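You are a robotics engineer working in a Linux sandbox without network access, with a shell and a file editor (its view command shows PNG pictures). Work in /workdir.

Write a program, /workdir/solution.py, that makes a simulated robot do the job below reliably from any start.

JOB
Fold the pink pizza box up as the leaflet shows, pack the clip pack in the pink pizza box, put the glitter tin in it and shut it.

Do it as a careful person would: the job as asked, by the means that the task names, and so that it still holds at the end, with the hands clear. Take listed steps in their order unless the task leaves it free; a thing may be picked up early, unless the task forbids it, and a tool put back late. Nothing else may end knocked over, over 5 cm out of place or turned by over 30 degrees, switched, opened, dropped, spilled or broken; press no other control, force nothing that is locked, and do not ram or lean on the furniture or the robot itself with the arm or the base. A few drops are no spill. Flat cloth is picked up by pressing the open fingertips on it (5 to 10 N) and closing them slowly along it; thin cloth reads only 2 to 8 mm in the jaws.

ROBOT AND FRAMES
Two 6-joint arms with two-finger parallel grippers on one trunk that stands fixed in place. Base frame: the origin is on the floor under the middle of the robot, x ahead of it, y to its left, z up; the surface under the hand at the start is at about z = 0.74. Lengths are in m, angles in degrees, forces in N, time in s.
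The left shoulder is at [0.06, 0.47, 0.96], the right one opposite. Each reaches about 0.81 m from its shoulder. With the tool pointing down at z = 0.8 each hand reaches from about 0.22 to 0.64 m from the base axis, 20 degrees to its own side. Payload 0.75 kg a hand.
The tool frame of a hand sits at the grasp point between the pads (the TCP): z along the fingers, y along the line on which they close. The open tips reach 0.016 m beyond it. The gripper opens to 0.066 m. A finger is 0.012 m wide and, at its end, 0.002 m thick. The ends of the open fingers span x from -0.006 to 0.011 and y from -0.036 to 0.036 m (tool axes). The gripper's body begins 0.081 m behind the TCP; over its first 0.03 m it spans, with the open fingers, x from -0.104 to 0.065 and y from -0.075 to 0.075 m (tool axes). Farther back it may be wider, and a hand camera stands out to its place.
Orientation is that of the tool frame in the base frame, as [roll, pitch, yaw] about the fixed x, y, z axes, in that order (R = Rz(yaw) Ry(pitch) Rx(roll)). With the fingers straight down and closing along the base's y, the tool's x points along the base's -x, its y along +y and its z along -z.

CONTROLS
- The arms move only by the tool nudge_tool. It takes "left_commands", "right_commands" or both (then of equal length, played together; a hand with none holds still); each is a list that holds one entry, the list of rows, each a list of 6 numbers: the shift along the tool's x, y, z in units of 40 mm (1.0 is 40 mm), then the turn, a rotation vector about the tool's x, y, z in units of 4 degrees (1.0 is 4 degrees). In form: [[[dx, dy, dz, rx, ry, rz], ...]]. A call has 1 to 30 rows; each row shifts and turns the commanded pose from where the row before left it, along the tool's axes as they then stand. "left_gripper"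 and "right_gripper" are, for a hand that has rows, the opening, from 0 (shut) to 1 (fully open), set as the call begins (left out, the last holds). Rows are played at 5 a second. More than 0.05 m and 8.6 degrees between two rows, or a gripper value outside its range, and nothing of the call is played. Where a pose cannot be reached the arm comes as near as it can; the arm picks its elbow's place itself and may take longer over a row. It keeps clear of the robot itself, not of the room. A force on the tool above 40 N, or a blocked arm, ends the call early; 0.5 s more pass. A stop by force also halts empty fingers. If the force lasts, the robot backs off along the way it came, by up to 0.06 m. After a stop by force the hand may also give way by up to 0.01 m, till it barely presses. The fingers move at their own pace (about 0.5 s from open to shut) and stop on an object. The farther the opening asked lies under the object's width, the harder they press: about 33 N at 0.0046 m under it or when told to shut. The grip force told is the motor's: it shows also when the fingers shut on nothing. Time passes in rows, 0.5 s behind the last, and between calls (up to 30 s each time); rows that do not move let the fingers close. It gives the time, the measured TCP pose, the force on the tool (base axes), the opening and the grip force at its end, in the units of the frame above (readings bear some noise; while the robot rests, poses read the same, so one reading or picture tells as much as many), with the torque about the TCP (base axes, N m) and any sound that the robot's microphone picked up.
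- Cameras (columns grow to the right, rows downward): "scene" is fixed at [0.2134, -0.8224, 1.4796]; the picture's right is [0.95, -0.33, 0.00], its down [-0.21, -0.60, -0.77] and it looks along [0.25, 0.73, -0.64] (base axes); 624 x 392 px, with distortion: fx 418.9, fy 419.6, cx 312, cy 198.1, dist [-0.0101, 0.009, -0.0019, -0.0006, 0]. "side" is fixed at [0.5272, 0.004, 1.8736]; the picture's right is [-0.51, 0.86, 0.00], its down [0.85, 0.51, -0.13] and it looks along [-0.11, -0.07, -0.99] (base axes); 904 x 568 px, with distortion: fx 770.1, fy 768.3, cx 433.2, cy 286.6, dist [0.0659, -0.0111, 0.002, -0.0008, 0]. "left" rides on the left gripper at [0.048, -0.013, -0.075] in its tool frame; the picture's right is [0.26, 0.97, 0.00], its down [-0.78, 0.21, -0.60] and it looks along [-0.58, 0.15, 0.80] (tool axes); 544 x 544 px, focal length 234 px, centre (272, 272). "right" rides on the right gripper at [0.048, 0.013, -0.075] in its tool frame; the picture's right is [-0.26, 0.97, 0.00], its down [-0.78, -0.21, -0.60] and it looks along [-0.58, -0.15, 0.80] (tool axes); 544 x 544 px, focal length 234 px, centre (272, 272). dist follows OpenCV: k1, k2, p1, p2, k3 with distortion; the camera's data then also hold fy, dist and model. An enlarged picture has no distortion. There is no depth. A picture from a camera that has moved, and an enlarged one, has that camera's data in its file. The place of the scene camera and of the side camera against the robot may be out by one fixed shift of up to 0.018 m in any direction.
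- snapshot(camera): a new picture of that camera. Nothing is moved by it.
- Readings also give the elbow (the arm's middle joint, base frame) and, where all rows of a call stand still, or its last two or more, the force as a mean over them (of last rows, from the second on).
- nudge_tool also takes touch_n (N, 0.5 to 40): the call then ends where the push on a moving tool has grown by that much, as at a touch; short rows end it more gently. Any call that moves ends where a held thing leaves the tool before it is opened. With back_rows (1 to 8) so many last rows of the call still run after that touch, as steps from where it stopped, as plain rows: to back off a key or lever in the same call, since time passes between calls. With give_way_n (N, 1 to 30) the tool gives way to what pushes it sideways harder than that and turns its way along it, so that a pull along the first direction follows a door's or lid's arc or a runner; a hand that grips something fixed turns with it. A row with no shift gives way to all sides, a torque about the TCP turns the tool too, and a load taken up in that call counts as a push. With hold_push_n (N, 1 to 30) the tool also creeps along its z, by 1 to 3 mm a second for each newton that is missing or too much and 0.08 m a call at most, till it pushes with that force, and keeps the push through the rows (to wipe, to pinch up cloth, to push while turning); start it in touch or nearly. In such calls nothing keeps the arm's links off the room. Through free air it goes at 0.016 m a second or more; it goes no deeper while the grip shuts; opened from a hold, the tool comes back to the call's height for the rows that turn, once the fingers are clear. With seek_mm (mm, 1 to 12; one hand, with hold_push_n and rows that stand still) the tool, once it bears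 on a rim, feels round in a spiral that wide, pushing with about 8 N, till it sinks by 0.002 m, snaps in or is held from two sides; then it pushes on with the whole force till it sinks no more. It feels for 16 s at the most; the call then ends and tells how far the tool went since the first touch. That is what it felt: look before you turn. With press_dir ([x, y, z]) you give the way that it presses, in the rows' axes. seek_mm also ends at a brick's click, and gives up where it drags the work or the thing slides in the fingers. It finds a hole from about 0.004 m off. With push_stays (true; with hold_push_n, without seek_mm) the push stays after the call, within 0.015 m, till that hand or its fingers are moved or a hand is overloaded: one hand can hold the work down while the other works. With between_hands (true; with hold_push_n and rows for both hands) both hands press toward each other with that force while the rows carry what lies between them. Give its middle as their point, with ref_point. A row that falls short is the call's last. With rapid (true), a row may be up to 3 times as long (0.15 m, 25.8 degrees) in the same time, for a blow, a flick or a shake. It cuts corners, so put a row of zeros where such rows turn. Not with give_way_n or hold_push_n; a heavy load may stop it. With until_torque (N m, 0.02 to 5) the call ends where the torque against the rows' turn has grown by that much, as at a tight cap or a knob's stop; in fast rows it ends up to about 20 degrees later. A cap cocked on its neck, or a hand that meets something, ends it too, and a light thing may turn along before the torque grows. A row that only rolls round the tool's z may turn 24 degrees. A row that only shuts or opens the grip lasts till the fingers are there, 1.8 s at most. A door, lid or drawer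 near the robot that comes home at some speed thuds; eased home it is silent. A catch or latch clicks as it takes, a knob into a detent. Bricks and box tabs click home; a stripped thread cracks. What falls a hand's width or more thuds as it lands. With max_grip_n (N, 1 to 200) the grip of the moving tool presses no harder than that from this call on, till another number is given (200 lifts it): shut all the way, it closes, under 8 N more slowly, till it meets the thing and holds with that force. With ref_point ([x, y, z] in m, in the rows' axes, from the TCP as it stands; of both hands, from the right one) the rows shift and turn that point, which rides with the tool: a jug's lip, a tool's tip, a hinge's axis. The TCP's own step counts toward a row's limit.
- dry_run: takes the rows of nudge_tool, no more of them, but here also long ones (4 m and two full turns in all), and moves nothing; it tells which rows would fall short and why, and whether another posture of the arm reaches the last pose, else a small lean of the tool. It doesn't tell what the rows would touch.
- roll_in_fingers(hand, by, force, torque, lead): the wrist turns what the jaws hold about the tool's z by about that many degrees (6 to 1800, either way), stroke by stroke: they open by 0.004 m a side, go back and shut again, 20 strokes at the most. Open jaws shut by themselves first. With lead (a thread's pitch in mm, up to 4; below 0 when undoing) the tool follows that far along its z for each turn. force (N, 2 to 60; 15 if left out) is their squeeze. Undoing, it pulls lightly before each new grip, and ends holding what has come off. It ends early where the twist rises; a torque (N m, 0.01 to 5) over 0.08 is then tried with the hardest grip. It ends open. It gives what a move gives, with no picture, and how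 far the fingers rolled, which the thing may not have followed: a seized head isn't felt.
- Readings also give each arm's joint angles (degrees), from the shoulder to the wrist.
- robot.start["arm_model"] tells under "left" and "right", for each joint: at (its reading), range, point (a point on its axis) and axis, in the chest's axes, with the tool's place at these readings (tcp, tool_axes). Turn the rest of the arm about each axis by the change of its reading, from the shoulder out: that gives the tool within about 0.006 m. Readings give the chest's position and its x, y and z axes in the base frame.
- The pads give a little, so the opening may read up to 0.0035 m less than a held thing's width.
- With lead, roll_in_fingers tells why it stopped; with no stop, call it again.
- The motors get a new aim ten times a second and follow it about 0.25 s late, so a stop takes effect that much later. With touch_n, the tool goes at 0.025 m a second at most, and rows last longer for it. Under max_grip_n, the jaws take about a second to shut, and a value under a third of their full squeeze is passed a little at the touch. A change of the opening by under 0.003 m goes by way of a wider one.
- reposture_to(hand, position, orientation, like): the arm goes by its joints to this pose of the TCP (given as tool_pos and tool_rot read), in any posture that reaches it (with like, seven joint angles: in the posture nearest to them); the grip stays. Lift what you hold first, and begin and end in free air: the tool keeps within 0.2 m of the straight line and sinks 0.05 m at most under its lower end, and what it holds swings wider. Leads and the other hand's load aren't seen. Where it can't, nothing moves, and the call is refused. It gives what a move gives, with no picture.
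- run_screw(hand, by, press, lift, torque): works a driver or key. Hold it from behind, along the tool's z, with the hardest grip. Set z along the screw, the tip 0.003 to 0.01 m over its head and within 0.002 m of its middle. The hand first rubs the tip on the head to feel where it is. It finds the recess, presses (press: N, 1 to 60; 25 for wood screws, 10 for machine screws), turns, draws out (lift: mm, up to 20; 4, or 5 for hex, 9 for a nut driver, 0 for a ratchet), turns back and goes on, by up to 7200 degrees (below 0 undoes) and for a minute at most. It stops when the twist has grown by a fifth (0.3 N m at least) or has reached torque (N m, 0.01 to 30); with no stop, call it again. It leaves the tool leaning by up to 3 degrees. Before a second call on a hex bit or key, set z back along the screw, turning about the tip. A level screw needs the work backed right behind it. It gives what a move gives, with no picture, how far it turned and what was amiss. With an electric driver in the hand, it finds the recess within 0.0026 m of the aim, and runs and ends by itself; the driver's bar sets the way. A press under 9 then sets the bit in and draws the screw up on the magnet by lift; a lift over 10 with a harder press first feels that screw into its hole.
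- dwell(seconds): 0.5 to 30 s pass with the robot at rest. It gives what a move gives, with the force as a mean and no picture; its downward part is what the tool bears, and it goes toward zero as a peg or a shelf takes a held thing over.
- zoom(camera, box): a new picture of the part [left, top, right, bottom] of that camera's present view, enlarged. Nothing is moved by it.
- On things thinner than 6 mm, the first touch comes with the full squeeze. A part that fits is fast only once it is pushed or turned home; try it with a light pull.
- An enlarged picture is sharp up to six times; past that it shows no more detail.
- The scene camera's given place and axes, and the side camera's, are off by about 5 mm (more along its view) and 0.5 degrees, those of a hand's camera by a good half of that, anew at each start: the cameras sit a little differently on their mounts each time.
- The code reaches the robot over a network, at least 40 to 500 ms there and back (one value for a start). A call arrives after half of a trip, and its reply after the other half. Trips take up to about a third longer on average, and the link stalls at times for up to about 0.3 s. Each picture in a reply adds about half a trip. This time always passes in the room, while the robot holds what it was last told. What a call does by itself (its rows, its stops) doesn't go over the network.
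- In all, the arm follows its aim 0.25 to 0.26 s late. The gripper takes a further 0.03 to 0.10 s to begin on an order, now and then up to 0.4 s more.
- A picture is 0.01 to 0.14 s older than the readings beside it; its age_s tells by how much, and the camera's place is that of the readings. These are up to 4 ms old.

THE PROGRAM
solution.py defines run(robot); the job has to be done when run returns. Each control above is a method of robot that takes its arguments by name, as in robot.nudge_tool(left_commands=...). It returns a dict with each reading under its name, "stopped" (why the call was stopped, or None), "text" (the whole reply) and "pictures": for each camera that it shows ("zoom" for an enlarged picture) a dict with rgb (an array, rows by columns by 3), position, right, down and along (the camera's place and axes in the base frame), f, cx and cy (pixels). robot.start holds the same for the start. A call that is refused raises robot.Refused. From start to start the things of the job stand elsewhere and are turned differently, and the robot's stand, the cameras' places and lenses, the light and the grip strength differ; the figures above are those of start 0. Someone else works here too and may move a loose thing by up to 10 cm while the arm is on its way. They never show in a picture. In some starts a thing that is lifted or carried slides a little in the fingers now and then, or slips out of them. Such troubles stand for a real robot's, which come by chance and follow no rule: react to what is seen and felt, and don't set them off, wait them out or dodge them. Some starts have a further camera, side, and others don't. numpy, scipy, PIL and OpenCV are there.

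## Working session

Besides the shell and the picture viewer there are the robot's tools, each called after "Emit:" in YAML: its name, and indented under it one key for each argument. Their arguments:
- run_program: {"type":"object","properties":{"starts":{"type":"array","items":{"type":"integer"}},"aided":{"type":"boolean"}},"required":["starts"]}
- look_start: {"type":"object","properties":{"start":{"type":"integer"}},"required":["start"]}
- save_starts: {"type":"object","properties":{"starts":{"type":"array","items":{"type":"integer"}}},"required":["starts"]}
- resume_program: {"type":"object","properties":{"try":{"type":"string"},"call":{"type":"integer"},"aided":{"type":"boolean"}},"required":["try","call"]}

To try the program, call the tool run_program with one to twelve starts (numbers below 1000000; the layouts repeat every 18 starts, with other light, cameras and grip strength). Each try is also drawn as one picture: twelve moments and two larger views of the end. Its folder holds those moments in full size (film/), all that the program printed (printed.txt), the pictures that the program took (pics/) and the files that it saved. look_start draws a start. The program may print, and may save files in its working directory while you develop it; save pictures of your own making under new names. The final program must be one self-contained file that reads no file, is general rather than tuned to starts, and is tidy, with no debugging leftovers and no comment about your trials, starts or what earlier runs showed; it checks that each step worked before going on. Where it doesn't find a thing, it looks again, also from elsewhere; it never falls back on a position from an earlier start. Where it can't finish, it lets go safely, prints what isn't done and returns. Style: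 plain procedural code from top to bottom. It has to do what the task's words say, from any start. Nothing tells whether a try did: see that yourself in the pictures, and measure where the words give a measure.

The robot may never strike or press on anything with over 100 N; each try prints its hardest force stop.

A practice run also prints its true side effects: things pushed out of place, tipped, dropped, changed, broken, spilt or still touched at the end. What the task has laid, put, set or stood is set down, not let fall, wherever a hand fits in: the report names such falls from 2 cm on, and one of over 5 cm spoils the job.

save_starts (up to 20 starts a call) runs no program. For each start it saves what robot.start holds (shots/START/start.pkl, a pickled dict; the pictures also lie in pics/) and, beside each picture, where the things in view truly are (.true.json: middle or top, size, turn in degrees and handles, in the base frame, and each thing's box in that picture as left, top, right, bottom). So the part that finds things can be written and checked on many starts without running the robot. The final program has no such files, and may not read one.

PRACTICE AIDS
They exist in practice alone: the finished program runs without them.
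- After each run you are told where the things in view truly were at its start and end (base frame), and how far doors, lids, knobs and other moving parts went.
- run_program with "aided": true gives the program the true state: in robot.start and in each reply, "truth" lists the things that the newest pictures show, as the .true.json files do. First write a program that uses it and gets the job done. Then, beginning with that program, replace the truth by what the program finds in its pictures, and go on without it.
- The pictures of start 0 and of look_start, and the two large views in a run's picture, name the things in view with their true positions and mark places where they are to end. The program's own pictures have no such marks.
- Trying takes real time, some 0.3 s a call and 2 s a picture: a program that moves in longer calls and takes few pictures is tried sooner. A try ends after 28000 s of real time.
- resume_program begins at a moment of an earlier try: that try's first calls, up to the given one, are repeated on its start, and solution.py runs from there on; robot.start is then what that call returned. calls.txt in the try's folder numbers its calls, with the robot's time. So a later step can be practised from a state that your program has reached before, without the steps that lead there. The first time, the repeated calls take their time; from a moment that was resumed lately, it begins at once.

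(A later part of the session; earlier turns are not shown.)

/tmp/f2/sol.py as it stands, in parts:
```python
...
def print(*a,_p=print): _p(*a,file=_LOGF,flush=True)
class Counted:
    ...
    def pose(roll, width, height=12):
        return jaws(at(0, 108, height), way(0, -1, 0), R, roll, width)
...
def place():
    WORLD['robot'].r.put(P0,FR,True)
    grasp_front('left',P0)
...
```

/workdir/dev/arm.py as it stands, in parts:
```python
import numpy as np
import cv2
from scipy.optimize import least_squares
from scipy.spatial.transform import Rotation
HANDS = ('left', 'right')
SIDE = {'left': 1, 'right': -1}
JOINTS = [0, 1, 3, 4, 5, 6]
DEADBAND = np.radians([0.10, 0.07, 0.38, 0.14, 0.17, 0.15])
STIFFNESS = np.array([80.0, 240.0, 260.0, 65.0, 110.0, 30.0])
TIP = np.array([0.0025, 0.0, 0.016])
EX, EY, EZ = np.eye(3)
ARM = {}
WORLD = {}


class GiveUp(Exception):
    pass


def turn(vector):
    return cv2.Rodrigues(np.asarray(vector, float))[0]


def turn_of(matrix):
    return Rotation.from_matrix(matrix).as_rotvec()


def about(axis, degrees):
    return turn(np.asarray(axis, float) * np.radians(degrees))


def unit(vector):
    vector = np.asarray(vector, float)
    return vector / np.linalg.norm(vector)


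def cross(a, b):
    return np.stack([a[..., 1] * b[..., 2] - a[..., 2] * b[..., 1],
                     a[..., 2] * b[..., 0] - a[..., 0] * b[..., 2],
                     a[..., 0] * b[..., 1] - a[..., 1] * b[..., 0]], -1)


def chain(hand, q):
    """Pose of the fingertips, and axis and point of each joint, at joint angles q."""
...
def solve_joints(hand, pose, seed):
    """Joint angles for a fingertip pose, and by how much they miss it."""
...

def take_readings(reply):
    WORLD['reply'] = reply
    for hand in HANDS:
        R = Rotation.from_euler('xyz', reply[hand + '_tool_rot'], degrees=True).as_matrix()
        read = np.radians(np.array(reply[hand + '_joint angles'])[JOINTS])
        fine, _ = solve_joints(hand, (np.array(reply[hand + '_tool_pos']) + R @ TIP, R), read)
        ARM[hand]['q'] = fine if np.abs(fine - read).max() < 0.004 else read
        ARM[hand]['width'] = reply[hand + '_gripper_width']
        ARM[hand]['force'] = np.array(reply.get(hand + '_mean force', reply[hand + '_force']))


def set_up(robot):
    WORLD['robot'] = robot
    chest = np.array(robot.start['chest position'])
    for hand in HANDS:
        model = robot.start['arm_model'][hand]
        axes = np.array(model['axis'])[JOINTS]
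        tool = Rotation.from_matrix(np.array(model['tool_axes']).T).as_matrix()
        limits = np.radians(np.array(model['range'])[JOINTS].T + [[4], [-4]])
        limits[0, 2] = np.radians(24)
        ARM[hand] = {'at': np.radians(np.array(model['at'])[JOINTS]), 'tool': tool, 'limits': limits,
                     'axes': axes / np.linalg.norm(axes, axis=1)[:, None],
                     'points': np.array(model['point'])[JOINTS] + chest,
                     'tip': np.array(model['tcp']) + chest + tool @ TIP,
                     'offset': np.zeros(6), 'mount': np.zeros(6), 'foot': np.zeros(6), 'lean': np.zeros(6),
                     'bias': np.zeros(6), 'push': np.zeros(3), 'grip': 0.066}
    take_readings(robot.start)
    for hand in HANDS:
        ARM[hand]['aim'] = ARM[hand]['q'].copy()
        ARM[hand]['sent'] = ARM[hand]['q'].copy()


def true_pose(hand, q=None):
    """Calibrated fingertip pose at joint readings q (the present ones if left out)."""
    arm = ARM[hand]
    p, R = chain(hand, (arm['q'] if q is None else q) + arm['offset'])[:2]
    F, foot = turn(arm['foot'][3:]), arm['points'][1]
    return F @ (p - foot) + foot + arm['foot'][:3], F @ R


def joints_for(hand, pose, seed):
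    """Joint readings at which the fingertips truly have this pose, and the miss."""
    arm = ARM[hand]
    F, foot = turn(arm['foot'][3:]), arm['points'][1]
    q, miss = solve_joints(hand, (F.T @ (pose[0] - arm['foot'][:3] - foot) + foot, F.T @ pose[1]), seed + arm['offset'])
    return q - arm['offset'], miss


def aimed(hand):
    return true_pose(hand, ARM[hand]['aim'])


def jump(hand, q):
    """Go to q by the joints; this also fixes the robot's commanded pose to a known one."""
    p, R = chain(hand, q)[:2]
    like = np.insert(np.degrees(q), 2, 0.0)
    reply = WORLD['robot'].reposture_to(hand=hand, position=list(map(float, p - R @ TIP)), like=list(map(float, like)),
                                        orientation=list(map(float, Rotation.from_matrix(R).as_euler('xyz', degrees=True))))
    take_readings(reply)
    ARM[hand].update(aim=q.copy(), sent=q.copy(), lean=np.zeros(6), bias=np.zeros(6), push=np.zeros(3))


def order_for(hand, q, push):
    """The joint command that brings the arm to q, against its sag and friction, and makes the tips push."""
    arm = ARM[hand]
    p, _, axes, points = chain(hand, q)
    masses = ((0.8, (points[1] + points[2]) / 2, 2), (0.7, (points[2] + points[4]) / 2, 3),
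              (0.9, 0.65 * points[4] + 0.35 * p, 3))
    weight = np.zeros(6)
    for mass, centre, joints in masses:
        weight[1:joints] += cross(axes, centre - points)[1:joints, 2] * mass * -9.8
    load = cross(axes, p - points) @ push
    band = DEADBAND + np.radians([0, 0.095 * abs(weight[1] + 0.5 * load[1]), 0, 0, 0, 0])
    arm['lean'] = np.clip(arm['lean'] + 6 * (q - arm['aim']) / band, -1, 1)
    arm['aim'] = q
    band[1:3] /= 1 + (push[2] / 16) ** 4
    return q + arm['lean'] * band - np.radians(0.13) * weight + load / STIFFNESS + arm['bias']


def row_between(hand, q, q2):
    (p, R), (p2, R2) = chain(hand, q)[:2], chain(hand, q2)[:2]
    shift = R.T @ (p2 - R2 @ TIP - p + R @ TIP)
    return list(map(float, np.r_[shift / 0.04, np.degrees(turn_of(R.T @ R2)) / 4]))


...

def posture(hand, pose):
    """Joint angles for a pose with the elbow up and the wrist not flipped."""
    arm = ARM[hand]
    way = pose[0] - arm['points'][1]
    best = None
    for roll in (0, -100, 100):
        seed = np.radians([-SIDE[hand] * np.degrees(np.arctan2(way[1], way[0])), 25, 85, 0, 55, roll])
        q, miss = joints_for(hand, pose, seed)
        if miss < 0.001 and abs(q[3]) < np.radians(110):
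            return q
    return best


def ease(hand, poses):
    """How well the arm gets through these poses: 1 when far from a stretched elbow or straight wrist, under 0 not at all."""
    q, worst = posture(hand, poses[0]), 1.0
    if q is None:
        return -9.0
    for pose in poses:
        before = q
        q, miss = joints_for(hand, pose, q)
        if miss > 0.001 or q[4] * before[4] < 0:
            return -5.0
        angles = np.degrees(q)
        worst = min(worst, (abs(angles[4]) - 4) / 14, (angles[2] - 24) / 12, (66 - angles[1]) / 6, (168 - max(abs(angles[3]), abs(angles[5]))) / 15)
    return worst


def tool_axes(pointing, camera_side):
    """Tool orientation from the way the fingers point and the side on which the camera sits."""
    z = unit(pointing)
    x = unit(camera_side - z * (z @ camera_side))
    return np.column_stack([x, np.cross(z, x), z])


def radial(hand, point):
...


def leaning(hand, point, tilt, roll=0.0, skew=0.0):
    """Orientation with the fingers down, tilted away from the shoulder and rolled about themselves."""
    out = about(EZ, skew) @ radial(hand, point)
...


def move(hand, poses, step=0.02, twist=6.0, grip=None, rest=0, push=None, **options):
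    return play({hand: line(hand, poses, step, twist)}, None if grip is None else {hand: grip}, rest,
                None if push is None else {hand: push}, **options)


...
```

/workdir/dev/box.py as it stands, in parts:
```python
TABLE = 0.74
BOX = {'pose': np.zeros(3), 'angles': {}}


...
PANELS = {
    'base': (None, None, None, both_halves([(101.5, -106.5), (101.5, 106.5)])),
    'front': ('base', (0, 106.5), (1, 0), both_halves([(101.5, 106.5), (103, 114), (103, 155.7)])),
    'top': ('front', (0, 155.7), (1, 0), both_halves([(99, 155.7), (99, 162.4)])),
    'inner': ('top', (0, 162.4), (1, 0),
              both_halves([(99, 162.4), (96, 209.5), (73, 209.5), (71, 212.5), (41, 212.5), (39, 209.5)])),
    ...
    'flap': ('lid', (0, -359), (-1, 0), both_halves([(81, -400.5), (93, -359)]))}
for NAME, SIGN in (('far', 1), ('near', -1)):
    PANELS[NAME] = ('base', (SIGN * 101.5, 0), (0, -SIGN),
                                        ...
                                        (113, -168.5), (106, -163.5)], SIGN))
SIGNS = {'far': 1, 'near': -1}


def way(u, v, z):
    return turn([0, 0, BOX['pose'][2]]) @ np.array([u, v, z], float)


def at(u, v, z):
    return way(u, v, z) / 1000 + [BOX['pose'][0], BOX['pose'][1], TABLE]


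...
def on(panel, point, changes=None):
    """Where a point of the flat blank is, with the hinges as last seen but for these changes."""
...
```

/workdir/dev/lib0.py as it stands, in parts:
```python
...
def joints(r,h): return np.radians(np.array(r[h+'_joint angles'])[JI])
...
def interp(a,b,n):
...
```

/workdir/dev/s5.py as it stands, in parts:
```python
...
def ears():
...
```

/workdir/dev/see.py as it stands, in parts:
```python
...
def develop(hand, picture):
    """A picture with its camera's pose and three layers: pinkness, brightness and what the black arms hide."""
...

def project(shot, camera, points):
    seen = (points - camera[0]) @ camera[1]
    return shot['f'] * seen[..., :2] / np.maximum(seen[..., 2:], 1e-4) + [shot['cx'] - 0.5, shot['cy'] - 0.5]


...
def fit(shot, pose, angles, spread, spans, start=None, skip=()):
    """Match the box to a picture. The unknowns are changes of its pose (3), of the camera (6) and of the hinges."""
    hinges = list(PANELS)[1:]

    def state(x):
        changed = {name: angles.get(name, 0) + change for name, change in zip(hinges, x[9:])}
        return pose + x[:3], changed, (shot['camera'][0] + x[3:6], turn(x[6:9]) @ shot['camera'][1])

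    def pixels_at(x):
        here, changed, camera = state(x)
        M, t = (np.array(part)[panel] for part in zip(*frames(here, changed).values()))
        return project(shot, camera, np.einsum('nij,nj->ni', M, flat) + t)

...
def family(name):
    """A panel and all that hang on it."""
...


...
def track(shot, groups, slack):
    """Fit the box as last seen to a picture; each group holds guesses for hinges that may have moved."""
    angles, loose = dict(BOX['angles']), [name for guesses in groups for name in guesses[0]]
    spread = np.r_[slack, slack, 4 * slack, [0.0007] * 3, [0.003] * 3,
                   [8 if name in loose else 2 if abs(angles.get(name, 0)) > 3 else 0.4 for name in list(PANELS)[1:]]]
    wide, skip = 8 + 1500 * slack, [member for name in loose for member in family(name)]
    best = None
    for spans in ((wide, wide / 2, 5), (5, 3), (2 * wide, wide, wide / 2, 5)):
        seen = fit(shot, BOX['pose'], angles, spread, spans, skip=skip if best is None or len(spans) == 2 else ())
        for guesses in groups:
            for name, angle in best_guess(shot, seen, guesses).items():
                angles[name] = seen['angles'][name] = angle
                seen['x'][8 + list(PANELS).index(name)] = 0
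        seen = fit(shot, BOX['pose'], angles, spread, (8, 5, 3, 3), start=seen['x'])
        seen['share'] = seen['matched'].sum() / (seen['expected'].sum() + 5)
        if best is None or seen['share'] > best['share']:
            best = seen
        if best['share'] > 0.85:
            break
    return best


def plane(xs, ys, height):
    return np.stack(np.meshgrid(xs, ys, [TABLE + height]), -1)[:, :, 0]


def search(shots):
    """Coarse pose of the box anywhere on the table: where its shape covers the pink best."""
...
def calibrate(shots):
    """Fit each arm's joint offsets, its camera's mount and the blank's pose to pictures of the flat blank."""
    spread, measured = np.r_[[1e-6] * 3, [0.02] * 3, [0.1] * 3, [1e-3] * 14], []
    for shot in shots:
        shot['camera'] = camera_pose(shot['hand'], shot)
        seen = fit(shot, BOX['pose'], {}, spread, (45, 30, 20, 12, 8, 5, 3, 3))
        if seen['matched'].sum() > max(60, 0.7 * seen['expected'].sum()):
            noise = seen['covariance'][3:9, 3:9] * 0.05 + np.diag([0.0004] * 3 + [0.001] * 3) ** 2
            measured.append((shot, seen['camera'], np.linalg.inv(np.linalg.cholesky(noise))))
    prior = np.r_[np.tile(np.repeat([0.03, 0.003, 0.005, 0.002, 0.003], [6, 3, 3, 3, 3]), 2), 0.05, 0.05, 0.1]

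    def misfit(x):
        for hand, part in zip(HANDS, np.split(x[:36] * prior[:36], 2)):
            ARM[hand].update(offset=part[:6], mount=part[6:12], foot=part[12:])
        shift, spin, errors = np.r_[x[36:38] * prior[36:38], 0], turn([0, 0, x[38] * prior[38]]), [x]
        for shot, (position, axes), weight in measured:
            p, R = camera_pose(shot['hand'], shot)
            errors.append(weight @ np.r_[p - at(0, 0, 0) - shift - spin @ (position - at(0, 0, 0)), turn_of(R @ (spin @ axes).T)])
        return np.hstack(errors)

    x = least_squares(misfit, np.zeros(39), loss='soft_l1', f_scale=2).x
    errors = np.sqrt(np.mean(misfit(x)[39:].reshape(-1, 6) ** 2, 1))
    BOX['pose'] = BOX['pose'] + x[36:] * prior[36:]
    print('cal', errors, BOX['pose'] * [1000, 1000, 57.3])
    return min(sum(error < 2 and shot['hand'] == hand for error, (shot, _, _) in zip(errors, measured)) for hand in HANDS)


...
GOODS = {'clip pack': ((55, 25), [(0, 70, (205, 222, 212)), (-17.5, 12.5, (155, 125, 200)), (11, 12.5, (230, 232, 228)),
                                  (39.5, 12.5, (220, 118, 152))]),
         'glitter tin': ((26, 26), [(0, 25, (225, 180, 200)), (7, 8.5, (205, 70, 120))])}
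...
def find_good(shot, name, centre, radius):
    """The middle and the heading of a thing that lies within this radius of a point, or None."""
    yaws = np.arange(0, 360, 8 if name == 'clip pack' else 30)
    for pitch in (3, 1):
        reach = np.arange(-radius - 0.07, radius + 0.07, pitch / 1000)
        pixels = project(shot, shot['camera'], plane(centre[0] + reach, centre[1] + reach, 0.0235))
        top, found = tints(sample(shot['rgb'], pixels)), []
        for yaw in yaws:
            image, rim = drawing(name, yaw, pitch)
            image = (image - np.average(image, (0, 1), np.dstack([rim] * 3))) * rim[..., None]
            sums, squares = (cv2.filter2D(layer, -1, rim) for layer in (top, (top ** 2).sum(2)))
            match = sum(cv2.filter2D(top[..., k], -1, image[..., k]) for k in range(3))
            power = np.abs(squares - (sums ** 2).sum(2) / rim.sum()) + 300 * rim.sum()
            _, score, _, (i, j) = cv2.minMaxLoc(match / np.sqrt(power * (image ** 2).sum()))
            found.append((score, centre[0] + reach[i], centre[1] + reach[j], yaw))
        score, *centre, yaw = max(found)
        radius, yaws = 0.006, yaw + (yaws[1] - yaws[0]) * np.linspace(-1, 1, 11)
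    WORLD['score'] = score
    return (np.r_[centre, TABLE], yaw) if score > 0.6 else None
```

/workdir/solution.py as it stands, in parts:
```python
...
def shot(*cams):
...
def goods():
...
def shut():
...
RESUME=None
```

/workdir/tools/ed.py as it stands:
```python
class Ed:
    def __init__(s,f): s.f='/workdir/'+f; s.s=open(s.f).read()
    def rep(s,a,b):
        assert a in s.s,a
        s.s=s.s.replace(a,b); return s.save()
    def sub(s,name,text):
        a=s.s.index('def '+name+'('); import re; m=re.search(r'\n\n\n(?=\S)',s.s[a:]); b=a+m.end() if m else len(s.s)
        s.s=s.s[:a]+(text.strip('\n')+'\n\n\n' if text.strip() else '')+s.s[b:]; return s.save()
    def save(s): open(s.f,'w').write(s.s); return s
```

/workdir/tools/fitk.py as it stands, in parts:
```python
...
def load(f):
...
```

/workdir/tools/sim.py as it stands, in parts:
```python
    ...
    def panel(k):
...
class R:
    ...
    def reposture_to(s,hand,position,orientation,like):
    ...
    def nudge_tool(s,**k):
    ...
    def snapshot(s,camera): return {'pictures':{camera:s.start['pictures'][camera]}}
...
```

View /workdir/view/a.png

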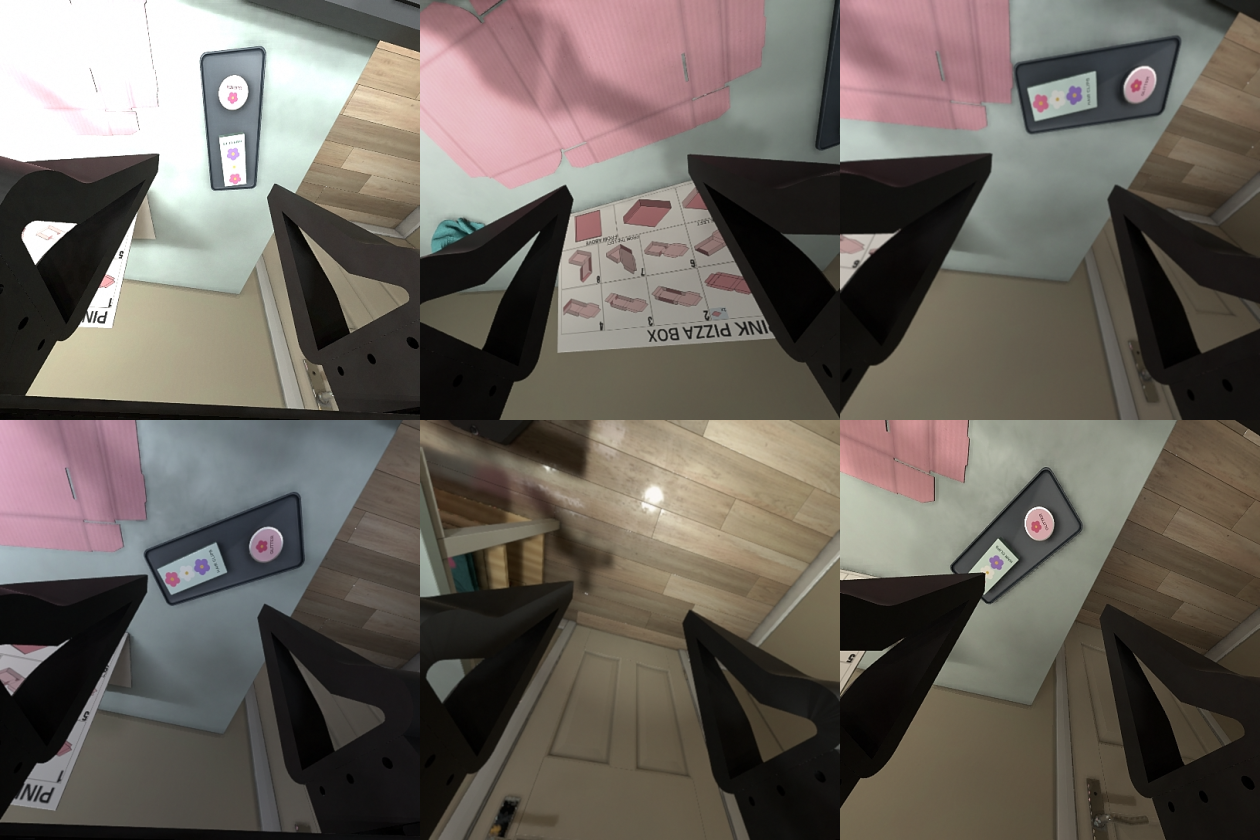

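```bash
cd /workdir && rm -rf /tmp/old2 && cp -r dev /tmp/old2 && mkdir -p src && cp dev/arm.py dev/box.py dev/see.py src/ && PYTHONPATH=tools python3 - <<'E'
from ed import Ed
e=Ed('src/arm.py')
e.rep('''import numpy as np
import cv2
''','''"""Fold the pink pizza box, put the clip pack and the glitter tin in it, and shut it.

The hand cameras follow the box with a model of its panels and hinges. Card springs back, so each
crease is bent well past the angle at which it is to stay. Poses are pairs of fingertip position and
tool axes in the base frame; lengths are in m unless they are said to be in mm, angles in degrees.
"""
import cv2
import numpy as np
''')
e.rep('''JOINTS = [0, 1, 3, 4, 5, 6]
''','''JOINTS = [0, 1, 3, 4, 5, 6]
OPEN = 0.066
# Friction play (rad) and stiffness (N m / rad) of the soft joints.
''')
e.rep('''ARM = {}
WORLD = {}


class GiveUp(Exception):
    pass
''','''NO_PUSH = np.zeros((1, 3))
ARM = {}
WORLD = {}


class Setback(Exception):
    """A step did not work out; the message says why."""
''')
e.rep('GiveUp','Setback')
e.sub('take_readings','''
def take_readings(reply):
    WORLD['clicked'] = WORLD['clicked'] or any('heard' in part and 'click' in part for part in reply['text'].split('\\n'))
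    for hand in HANDS:
        R = Rotation.from_euler('xyz', reply[hand + '_tool_rot'], degrees=True).as_matrix()
        read = np.radians(np.array(reply[hand + '_joint angles'])[JOINTS])
        fine, _ = solve_joints(hand, (np.array(reply[hand + '_tool_pos']) + R @ TIP, R), read)
        ARM[hand]['q'] = fine if np.abs(fine - read).max() < 0.004 else read
        ARM[hand]['width'] = reply[hand + '_gripper_width']
        ARM[hand]['force'] = np.array(reply.get(hand + '_mean force', reply[hand + '_force']))
''')
e.rep("    WORLD['robot'] = robot\n","    WORLD.update(robot=robot, clicked=False, overloads=0)\n")
e.rep("'bias': np.zeros(6), 'push': np.zeros(3), 'grip': 0.066}","'push': np.zeros(3), 'grip': OPEN, 'holds': None, 'way down': []}")
e.sub('jump','''
def jump(hand, q):
    """Go to q by the joints; this also fixes the robot's commanded pose to a known one."""
    (p, R), robot = chain(hand, q)[:2], WORLD['robot']
    try:
        reply = robot.reposture_to(hand=hand, position=(p - R @ TIP).tolist(), like=np.insert(np.degrees(q), 2, 0.0).tolist(),
                                   orientation=Rotation.from_matrix(R).as_euler('xyz', degrees=True).tolist())
    except robot.Refused as refusal:
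        raise Setback(str(refusal))
    take_readings(reply)
    ARM[hand].update(aim=q.copy(), sent=q.copy(), lean=np.zeros(6), push=np.zeros(3))
    if reply['stopped']:
        start_afresh(hand)
        raise Setback('the %s hand met something on its way' % hand)
''')
e.rep(" + arm['bias']","")
e.sub('row_between','''
def start_afresh(hand):
    """After a stop the robot holds the hand where it is."""
    ARM[hand].update(aim=ARM[hand]['q'].copy(), lean=np.zeros(6), push=np.zeros(3))
    ARM[hand]['sent'] = order_for(hand, ARM[hand]['aim'], np.zeros(3))


def rows_between(hand, q, q2):
    """As few rows for nudge_tool as lead from one joint command to another."""
    for parts in range(1, 99):
        poses = [chain(hand, mark)[:2] for mark in np.linspace(q, q2, parts + 1)]
        rows = np.array([np.r_[R.T @ (p2 - R2 @ TIP - p + R @ TIP) / 0.04, np.degrees(turn_of(R.T @ R2)) / 4]
                         for (p, R), (p2, R2) in zip(poses, poses[1:])])
        if np.linalg.norm(rows[:, :3], axis=1).max() < 1.15 and np.linalg.norm(rows[:, 3:], axis=1).max() < 2.14:
            break
    return rows.tolist()
''')
e.sub('play','''
def play(hand, path, grip=None, rest=0, push=None, **options):
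    """Play a joint path; push is the force of the tips at its end, or one force for each entry. False if it was cut short."""
    robot, arm, before, rows = WORLD['robot'], ARM[hand], dict(ARM[hand]), []
    forces = np.array(arm['push'] if push is None else push, float)
    if forces.ndim == 1:
        forces = np.linspace(arm['push'], forces, len(path) + 1)[1:]
    for k in range(len(path) + rest):
        order = order_for(hand, path[min(k, len(path) - 1)], forces[min(k, len(forces) - 1)])
        rows += rows_between(hand, arm['sent'], order)
        arm.update(sent=order, push=forces[-1])
    if grip is not None:
        grip = float(np.clip(grip, 0, OPEN))
        if abs(grip - arm['grip']) > 0.0032 or grip > arm['width'] + 0.005:
            arm['grip'], options[hand + '_gripper'] = grip, grip / OPEN
    for first in range(0, len(rows), 30):
        try:
            reply = robot.nudge_tool(**{hand + '_commands': [rows[first:first + 30]]}, **options)
        except robot.Refused as refusal:
            arm.update(before)
            raise Setback(str(refusal))
        options.pop(hand + '_gripper', None)
        take_readings(reply)
        if reply['stopped'] or 'out of reach' in reply['text']:
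            start_afresh(hand)
            if reply['stopped']:
                WORLD['overloads'] += 'force' in reply['stopped']
                aim, force = ARM[other(hand)]['aim'], ARM[other(hand)]['push']
                start_afresh(other(hand))
                if force.any():
                    play(other(hand), [aim], push=force)
            return False
    return True
''')
e.rep('''def turn(vector):''','''def other(hand):
    return 'right' if hand == 'left' else 'left'


def turn(vector):''')
e.sub('line','''
def line(hand, poses, step, twist):
    """Joint path along straight lines through fingertip poses."""
    q, (p, R), path = ARM[hand]['aim'], aimed(hand), []
    for p2, R2 in poses:
        spin = turn_of(R2 @ R.T)
        count = int(np.ceil(max(1, np.linalg.norm(p2 - p) / step, np.degrees(np.linalg.norm(spin)) / twist) - 1e-3))
        for k in range(1, count + 1):
            q, miss = joints_for(hand, (p + (p2 - p) * k / count, turn(spin * k / count) @ R), q)
            if miss > 0.015:
                raise Setback('the %s hand cannot get there' % hand)
            path.append(q)
        p, R = p2, R2
    return path


def move(hand, poses, step=0.02, twist=6.0, **options):
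    return play(hand, line(hand, poses, step, twist), **options)


def follow(hand, poses, forces, **options):
    """One row for each pose, with the tips pushing as given."""
    return play(hand, line(hand, poses, 1, 90), push=np.array(forces), **options)
''')
e.sub('sweep','')
e.sub('posture','''
def posture(hand, pose):
    """Joint angles for a pose with the elbow up and the wrist not flipped, or None."""
    out = radial(hand, pose[0])
    for roll in (0, -100, 100):
        seed = np.radians([-SIDE[hand] * np.degrees(np.arctan2(out[1], out[0])), 25, 85, 0, 55, roll])
        q, miss = joints_for(hand, pose, seed)
        if miss < 0.001 and abs(q[3]) < np.radians(110):
            return q
    return None
''')
e.rep('''        worst = min(worst, (abs(angles[4]) - 4) / 14, (angles[2] - 24) / 12, (66 - angles[1]) / 6, (168 - max(abs(angles[3]), abs(angles[5]))) / 15)''','''        worst = min(worst, (abs(angles[4]) - 4) / 14, (angles[2] - 24) / 12, (66 - angles[1]) / 6,
                    (168 - max(abs(angles[3]), abs(angles[5]))) / 15)''')
i=e.s.rindex('def move(hand'); e.s=e.s[:i].rstrip('\n')+'\n'; e.save()

e=Ed('src/box.py')
e.rep("BOX = {'pose': np.zeros(3), 'angles': {}}\n","SIGNS = {'far': 1, 'near': -1}\n")
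e.rep("SIGNS = {'far': 1, 'near': -1}\n\n\ndef way","HINGES = list(PANELS)[1:]\n# Where the middle of the base lies (x, y, heading in rad) and how far each hinge is bent, as last seen.\nBOX = {'pose': np.zeros(3), 'angles': dict.fromkeys(HINGES, 0.0)}\n\n\ndef way")
e.rep("for NAME, SIGN in (('far', 1), ('near', -1)):","for NAME, SIGN in SIGNS.items():")
e.rep('''def way(u, v, z):
''','''def way(u, v, z):
    """A direction of the box in the base frame."""
''')
e.rep('''def at(u, v, z):
''','''def at(u, v, z):
    """A point given in mm from the middle of the box, in the base frame."""
''')
e.s=e.s.rstrip('\n')+'''


def box_height():
    return max(on(name, (u, v, 1.5))[2] for name, panel in PANELS.items() for u, v in panel[3]) - TABLE


def carried(pose, goal):
    """Where a pose comes to lie when it moves with the box to a new place."""
    spin = turn([0, 0, goal[2] - BOX['pose'][2]])
    return spin @ (pose[0] - at(0, 0, 0)) + [goal[0], goal[1], TABLE], spin @ pose[1]
'''; e.save()
E
tail -30 src/arm.py; head -12 src/box.py; grep -n "mean force\|mean_force" -r runs/034_start17/printed.txt | head -2; python3 - <<'E'
import pickle
f=open('/workdir/runs/034_start17/servo.pkl','rb'); ks=set()
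try:
    while 1: ks|=set(pickle.load(f)['r'])
except EOFError: print(ks)
E
```

```text
    q, worst = posture(hand, poses[0]), 1.0
    if q is None:
        return -9.0
    for pose in poses:
        before = q
        q, miss = joints_for(hand, pose, q)
        if miss > 0.001 or q[4] * before[4] < 0:
            return -5.0
        angles = np.degrees(q)
        worst = min(worst, (abs(angles[4]) - 4) / 14, (angles[2] - 24) / 12, (66 - angles[1]) / 6,
                    (168 - max(abs(angles[3]), abs(angles[5]))) / 15)
    return worst


def tool_axes(pointing, camera_side):
    """Tool orientation from the way the fingers point and the side on which the camera sits."""
    z = unit(pointing)
    x = unit(camera_side - z * (z @ camera_side))
    return np.column_stack([x, np.cross(z, x), z])


def radial(hand, point):
    return unit((np.asarray(point) - ARM[hand]['points'][1]) * [1, 1, 0])


def leaning(hand, point, tilt, roll=0.0, skew=0.0):
    """Orientation with the fingers down, tilted away from the shoulder and rolled about themselves."""
    out = about(EZ, skew) @ radial(hand, point)
    R = tool_axes(out * np.sin(np.radians(tilt)) - EZ * np.cos(np.radians(tilt)), -out)
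    return R @ about(EZ, roll)


TABLE = 0.74
SIGNS = {'far': 1, 'near': -1}


def mirrored(points, side):
    return [(side * u, v) for u, v in points]


def both_halves(points):
    return points + mirrored(points, -1)[::-1]
{'mean force', 'gripper_width', 'joint angles', 'force', 'tool_pos', "joints allow a turn about the tool's z of", 'ft_torque', 'grip_force', 'tool_rot', 'elbow'}
```

```bash
cd /workdir && df -h . | tail -1 && ls runs/034_start17/pics | head -8 && PYTHONPATH=tools python3 - <<'E'
from ed import Ed
e=Ed('src/see.py')
e.rep("    print('cal', errors, BOX['pose'] * [1000, 1000, 57.3])\n","").rep("    WORLD['score'] = score\n","")
e.rep('''    hinges = list(PANELS)[1:]

''','\n').rep("zip(hinges, x[9:])","zip(HINGES, x[9:])").rep("angles.get(name, 0) + change","angles[name] + change")
e.rep('''of the hinges."""

    def state''','''of the hinges."""
    def state''')
e.rep("seen['x'][8 + list(PANELS).index(name)] = 0","seen['x'][9 + HINGES.index(name)] = 0")
e.rep("2 if abs(angles.get(name, 0)) > 3 else 0.4 for name in list(PANELS)[1:]]]","2 if abs(angles[name]) > 3 else 0.4 for name in HINGES]]")
e.rep("seen = fit(shot, BOX['pose'], {}, spread,","seen = fit(shot, BOX['pose'], BOX['angles'], spread,")
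e.rep('''def project(shot''','''def take_picture(hand):
    return develop(hand, WORLD['robot'].snapshot(camera=hand)['pictures'][hand])


def project(shot''')
e.rep('''def plane(xs''','''def update_box(shot, groups, slack):
    """Take over what a picture shows of the box. True if it fits the model and shows the first group's hinge."""
    seen = track(shot, groups, slack)
    if seen['share'] < 0.65 or seen['matched'].sum() < 40:
        return False
    clear = [name for name, doubt in zip(HINGES, np.sqrt(np.diag(seen['covariance']))[9:]) if doubt < 4]
    BOX['pose'] = seen['pose']
    BOX['angles'].update({name: seen['angles'][name] for name in clear})
    return not groups or next(iter(groups[0][0])) in clear


def swing(name, low, high):
    """A group of guesses for one hinge."""
    return [{name: angle} for angle in range(low, high + 1, 6)]


def plane(xs''')
e.rep('''    prior = np.r_[np.tile''','''    if len(measured) < 6:
        return 0
    prior = np.r_[np.tile''')
e.rep('''to pictures of the flat blank."""''','''to pictures of the flat blank.

    Gives the number of pictures that agree with the result, for the hand that has fewer of them."""''')
e.s=e.s.rstrip('\n')+'\n'; e.save()
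E
cat > src/moves.py <<'E'


# Balls that cover the gripper's body, cameras and wrist: x, y, z from the fingertips and radius.
BULK = np.array([[0, 60, -102, 27], [0, -60, -102, 27], [0, 0, -90, 38], [42, 0, -100, 28], [-65, 0, -132, 33],
                 [-103, 0, -132, 33], [-5, 0, -160, 48], [0, 0, -216, 48], [0, 0, -45, 36]]) / 1000
# Tilt and roll of the hand, for one view of the box after the other.
BOX_VIEWS = [(27, 0), (15, 70), (15, -70), (35, 110), (35, -110)]


def room(hand, pose):
    """The least gap between the hand's body and the other hand, the table or the robot's stand."""
    mine, theirs, radii = *(BULK[:, :3] @ R.T + p for p, R in (pose, aimed(other(hand)))), BULK[:, 3]
    between = np.linalg.norm(mine[:, None] - theirs, axis=2) - radii[:, None] - radii
    stand = np.maximum(mine[:, 0] - 0.168, mine[:, 2] - 0.9) - radii
    return min(between.min() - 0.015, stand.min(), (mine[:-1, 2] - radii[:-1]).min() - TABLE + 0.01)


def easiest(hand, choices, shared=None, least=-1.0):
    """Of several lists of poses, each with a cost, the one that suits the arm best."""
    best, chosen = least, None
    for poses, cost in sorted(choices, key=lambda choice: choice[1]):
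        score = min(1, min(room(hand, pose) for pose in poses[:shared]) / 0.015) - cost
        if score > best:
            score = min(score, ease(hand, poses[::max(1, len(poses) // 4)] + poses[-1:]) - cost)
        if score > best:
            best, chosen = score, poses
    if chosen is None:
        raise Setback('the %s hand cannot reach its work' % hand)
    return chosen


def lifted(pose, height):
    return np.array([pose[0][0], pose[0][1], max(pose[0][2], TABLE + height)]), pose[1]


def shifted(pose, shift):
    return pose[0] + shift, pose[1]


def is_over(hand, pose, distance, angle):
    p, R = aimed(hand)
    return np.linalg.norm((p - pose[0])[:2]) < distance and np.degrees(np.linalg.norm(turn_of(R.T @ pose[1]))) < angle


def from_shoulder(hand, point):
    return np.linalg.norm((point - ARM[hand]['points'][1])[:2])


def tip_down(R):
    """How far the lowest corner of the fingertips lies under their middle."""
    return 0.001 * abs(R[2, 2]) + 0.005 * abs(R[2, 0]) + 0.002 * abs(R[2, 1])


def rise(hand, height):
    """Take the load off the tips and lift them to this height over the table."""
    for _ in range(3):
        if aimed(hand)[0][2] < TABLE + height - 0.005:
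            top = lifted(aimed(hand), height)
            poses = [shifted(top, -radial(hand, top[0]) * back) for back in (0, 0.01, 0.02, 0.04, 0.07)]
            top = next((pose for pose in poses if joints_for(hand, pose, ARM[hand]['aim'])[1] < 0.0005), poses[-1])
            move(hand, [top], step=0.025, push=NO_PUSH)


def fly(hand, pose, height=0.11):
    """Bring the hand through free air to this height over a pose."""
    rise(hand, height)
    q = posture(hand, lifted(pose, height))
    if q is None:
        raise Setback('the %s hand cannot reach its work' % hand)
    jump(hand, q)


def open_jaws(hand):
    if ARM[hand]['width'] < OPEN - 0.006:
        move(hand, [aimed(hand)], grip=OPEN, max_grip_n=200)


def release(hand, height=0.11):
    """Set down what the hand holds, let go of it and lift the hand clear."""
    arm = ARM[hand]
    if arm['way down']:
        move(hand, arm['way down'], step=0.015)
    if arm['width'] > arm['grip'] + 0.001:
        pose = aimed(hand)
        move(hand, [pose], grip=0.03 if arm['holds'] == 'front' else OPEN, max_grip_n=200, push=NO_PUSH)
        move(hand, [shifted(pose, -pose[1][:, 2] * 0.035)])
    arm.update({'holds': None, 'way down': []})
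    rise(hand, height)


def park(hand):
    release(hand)
    point = np.array([0.33, SIDE[hand] * 0.3 - 0.1, TABLE + 0.18])
    fly(hand, (point, leaning(hand, point, 15)), max(0.11, box_height() + 0.07))


def look(hand, u, v, *groups, here=False):
    """See how the box lies about this point of it: from where the hand is if asked, then from one view after the other."""
    before, shots, height = BOX['pose'], [], max(0.178, box_height() + 0.08)
    for view in [None] * here + BOX_VIEWS:
        if view:
            R = leaning(hand, at(u, v, 0), *view)
            pose = (at(u, v, 0) + R[:, 2] * height / R[2, 2], R)
            if ease(hand, [pose]) < -1 or room(hand, pose) < -0.01:
                continue
            if not is_over(hand, pose, 0.012, 5) or aimed(hand)[0][2] < pose[0][2] - 0.01:
                fly(hand, pose, height - 0.06)
        open_jaws(hand)
        shots.append(take_picture(hand))
        if update_box(shots[-1], groups, 0.005):
            break
    else:
        if shots:
            BOX['pose'] = search(shots)
        if not any(update_box(shot, groups, 0.01) for shot in shots):
            BOX['pose'] = before
            raise Setback('the box is not seen clearly')
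    if np.linalg.norm((BOX['pose'] - before) * [1, 1, 0.2]) > 0.035 and ARM[other(hand)]['holds']:
        raise Setback('the box has moved')


def stand_on(hand, point, R, force):
    """Press the open fingertips on flat card or on the table."""
    pose = (point + EZ * tip_down(R), R)
    fly(hand, pose)
    ARM[hand]['holds'] = 'floor'
    move(hand, [shifted(pose, EZ * 0.015), shifted(pose, EZ * 0.005), pose], step=0.03, grip=OPEN, max_grip_n=200)
    move(hand, [pose], push=[0, 0, -0.5 * force])
    move(hand, [pose], push=[0, 0, -np.clip(1.5 * force + 3 - ARM[hand]['force'][2], 0.2 * force, force + 4)])
    if true_pose(hand)[0][2] > pose[0][2] + 0.015:
        raise Setback('the %s hand came down on something else' % hand)


def pin(hand, v, lean):
    """Hold the blank still with the open fingertips, the hand leaning out of the other one's way."""
    choices = [([(at(u, v, 3), leaning(hand, at(u, v, 3), tilt, 0, skew))], abs(skew + SIDE[hand] * 25) / 200 + abs(tilt - lean) / 100 + u / 200)
               for u in (0, 25, 50) for tilt in (25, 35, 45) for skew in (0, 25, -25)]
    stand_on(hand, *easiest(hand, choices)[0], 22)


def wall_grasps(wall):
    """Ways of taking an upright wall between the fingers from above, each with a cost."""
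    if wall == 'front':
        return [((at(u, 103.2, 30), tool_axes(way(tilt, 0, -1), way(side, 0, 0))), tilt + abs(u) / 200)
                for u in (0, -30) for tilt in (0, 0.15, 0.3, 0.45) for side in (1, -1)]
    angle = np.radians(BOX['angles'][wall])
    point = at(SIGNS[wall] * (101.5 + max(0, 49 * np.cos(angle) - 12)), -35, min(32, 49 * np.sin(angle) - 14))
    return [((point, tool_axes(way(0, tilt, -1), way(0, -1, 0))), abs(tilt - 0.6)) for tilt in (0.7, 0.6, 0.45, 0.3)]


def check_hold(hand):
    thin, thick = {'near': (1, 5), 'far': (1, 5), 'front': (6, 13)}.get(ARM[hand]['holds'], (43, 57))
    if not thin < 1000 * ARM[hand]['width'] < thick:
        raise Setback('the %s hand has no hold on the %s' % (hand, ARM[hand]['holds']))


def hold_wall(hand, wall, press, *goals):
    """Hold the box by a wall, slide it to the first of these poses and press it on the table there."""
    if ARM[hand]['holds'] != wall:
        release(hand, 0.09)
        pose = easiest(hand, [([pose] + [carried(pose, goal) for goal in goals], cost) for pose, cost in wall_grasps(wall)])[0]
        fly(hand, pose, 0.09)
        move(hand, [shifted(pose, -pose[1][:, 2] * 0.035), pose], grip=0.05, max_grip_n=200)
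        ARM[hand]['holds'] = wall
        move(hand, [pose], grip=0, max_grip_n=30, rest=2)
    check_hold(hand)
    pose = carried(aimed(hand), goals[0])
    if not is_over(hand, pose, 0.006, 2):
        move(hand, [pose], twist=4, push=NO_PUSH, rest=1)
        BOX['pose'] = np.array(goals[0], float)
        check_hold(hand)
    move(hand, [aimed(hand)], push=[0, 0, -press])


# Creasing a flat-lying flap: one fingertip stands on the card while the other one carries the flap's edge up and over.

TOP_ROLL = 40.0
# Squeeze, inward pull and by how much the jaws aim under the flap's length, for one try at a flat flap after the other.
WALL_PINCHES = [(10, 10, 0.003), (8, 12, 0.003), (12, None, 0.009)]
WING_PINCHES = [(12, None, 0.009), (6, 10, 0.003), (12, None, 0.009), (10, 0, 0.003), (8, 12, 0.003)]


def jaws(inner, out, R, roll, width):
    """Pose with the inner fingertip at a point and the tool rolled about it, so that the outer fingertip lifts."""
    spin = about(cross(out, EZ), roll)
    return inner + spin @ out * width / 2, spin @ R


def stroke_plan(length, rest, inset, goal):
    """Flap angle, roll and opening, degree by degree, while the outer finger carries a flap's edge round its hinge."""
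    steps, depth = [], length * np.sin(np.radians(rest))
    for angle in np.arange(rest, goal + 1):
        x, z = inset + length * np.cos(np.radians(angle)), length * np.sin(np.radians(angle))
        roll = np.degrees(np.arctan2(z, x) - np.arcsin(min(1, depth / np.hypot(x, z))))
        roll = min(TOP_ROLL, max(roll, TOP_ROLL * (angle - rest) / max(100 - rest, 35), steps[-1][1] if steps else 0))
        width = x * np.cos(np.radians(roll)) + z * np.sin(np.radians(roll))
        if width < 0.002:
            break
        if angle - roll > 90:
            width = inset * np.sin(np.radians(angle)) / np.sin(np.radians(angle - roll))
        steps.append((angle, roll, width))
        if roll == TOP_ROLL and angle < 84:
            break
    return np.array(steps)


def stroke_tool(hand, inner, out, steps):
    """The tool's orientation, as upright as the arm's reach allows, for a stroke."""
    along, choices = cross(EZ, out), []
    some = [(0, 0, 0), (0, -2, steps[0, 2])] + list(steps[::8]) + [steps[-1]]
    for tilt in (0, 0.08, -0.08, 0.15, -0.15, 0.3, -0.3, 0.45, -0.45):
        for side in (1, -1):
            R = tool_axes(along * tilt - EZ, along * side)
            choices.append(([jaws(inner, out, R, roll, width) for _, roll, width in some],
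                            abs(tilt) * (3 if steps[0, 0] < 5 else 1) + 0.2 * (R[:, 0] @ aimed(hand)[1][:, 0] < 0)))
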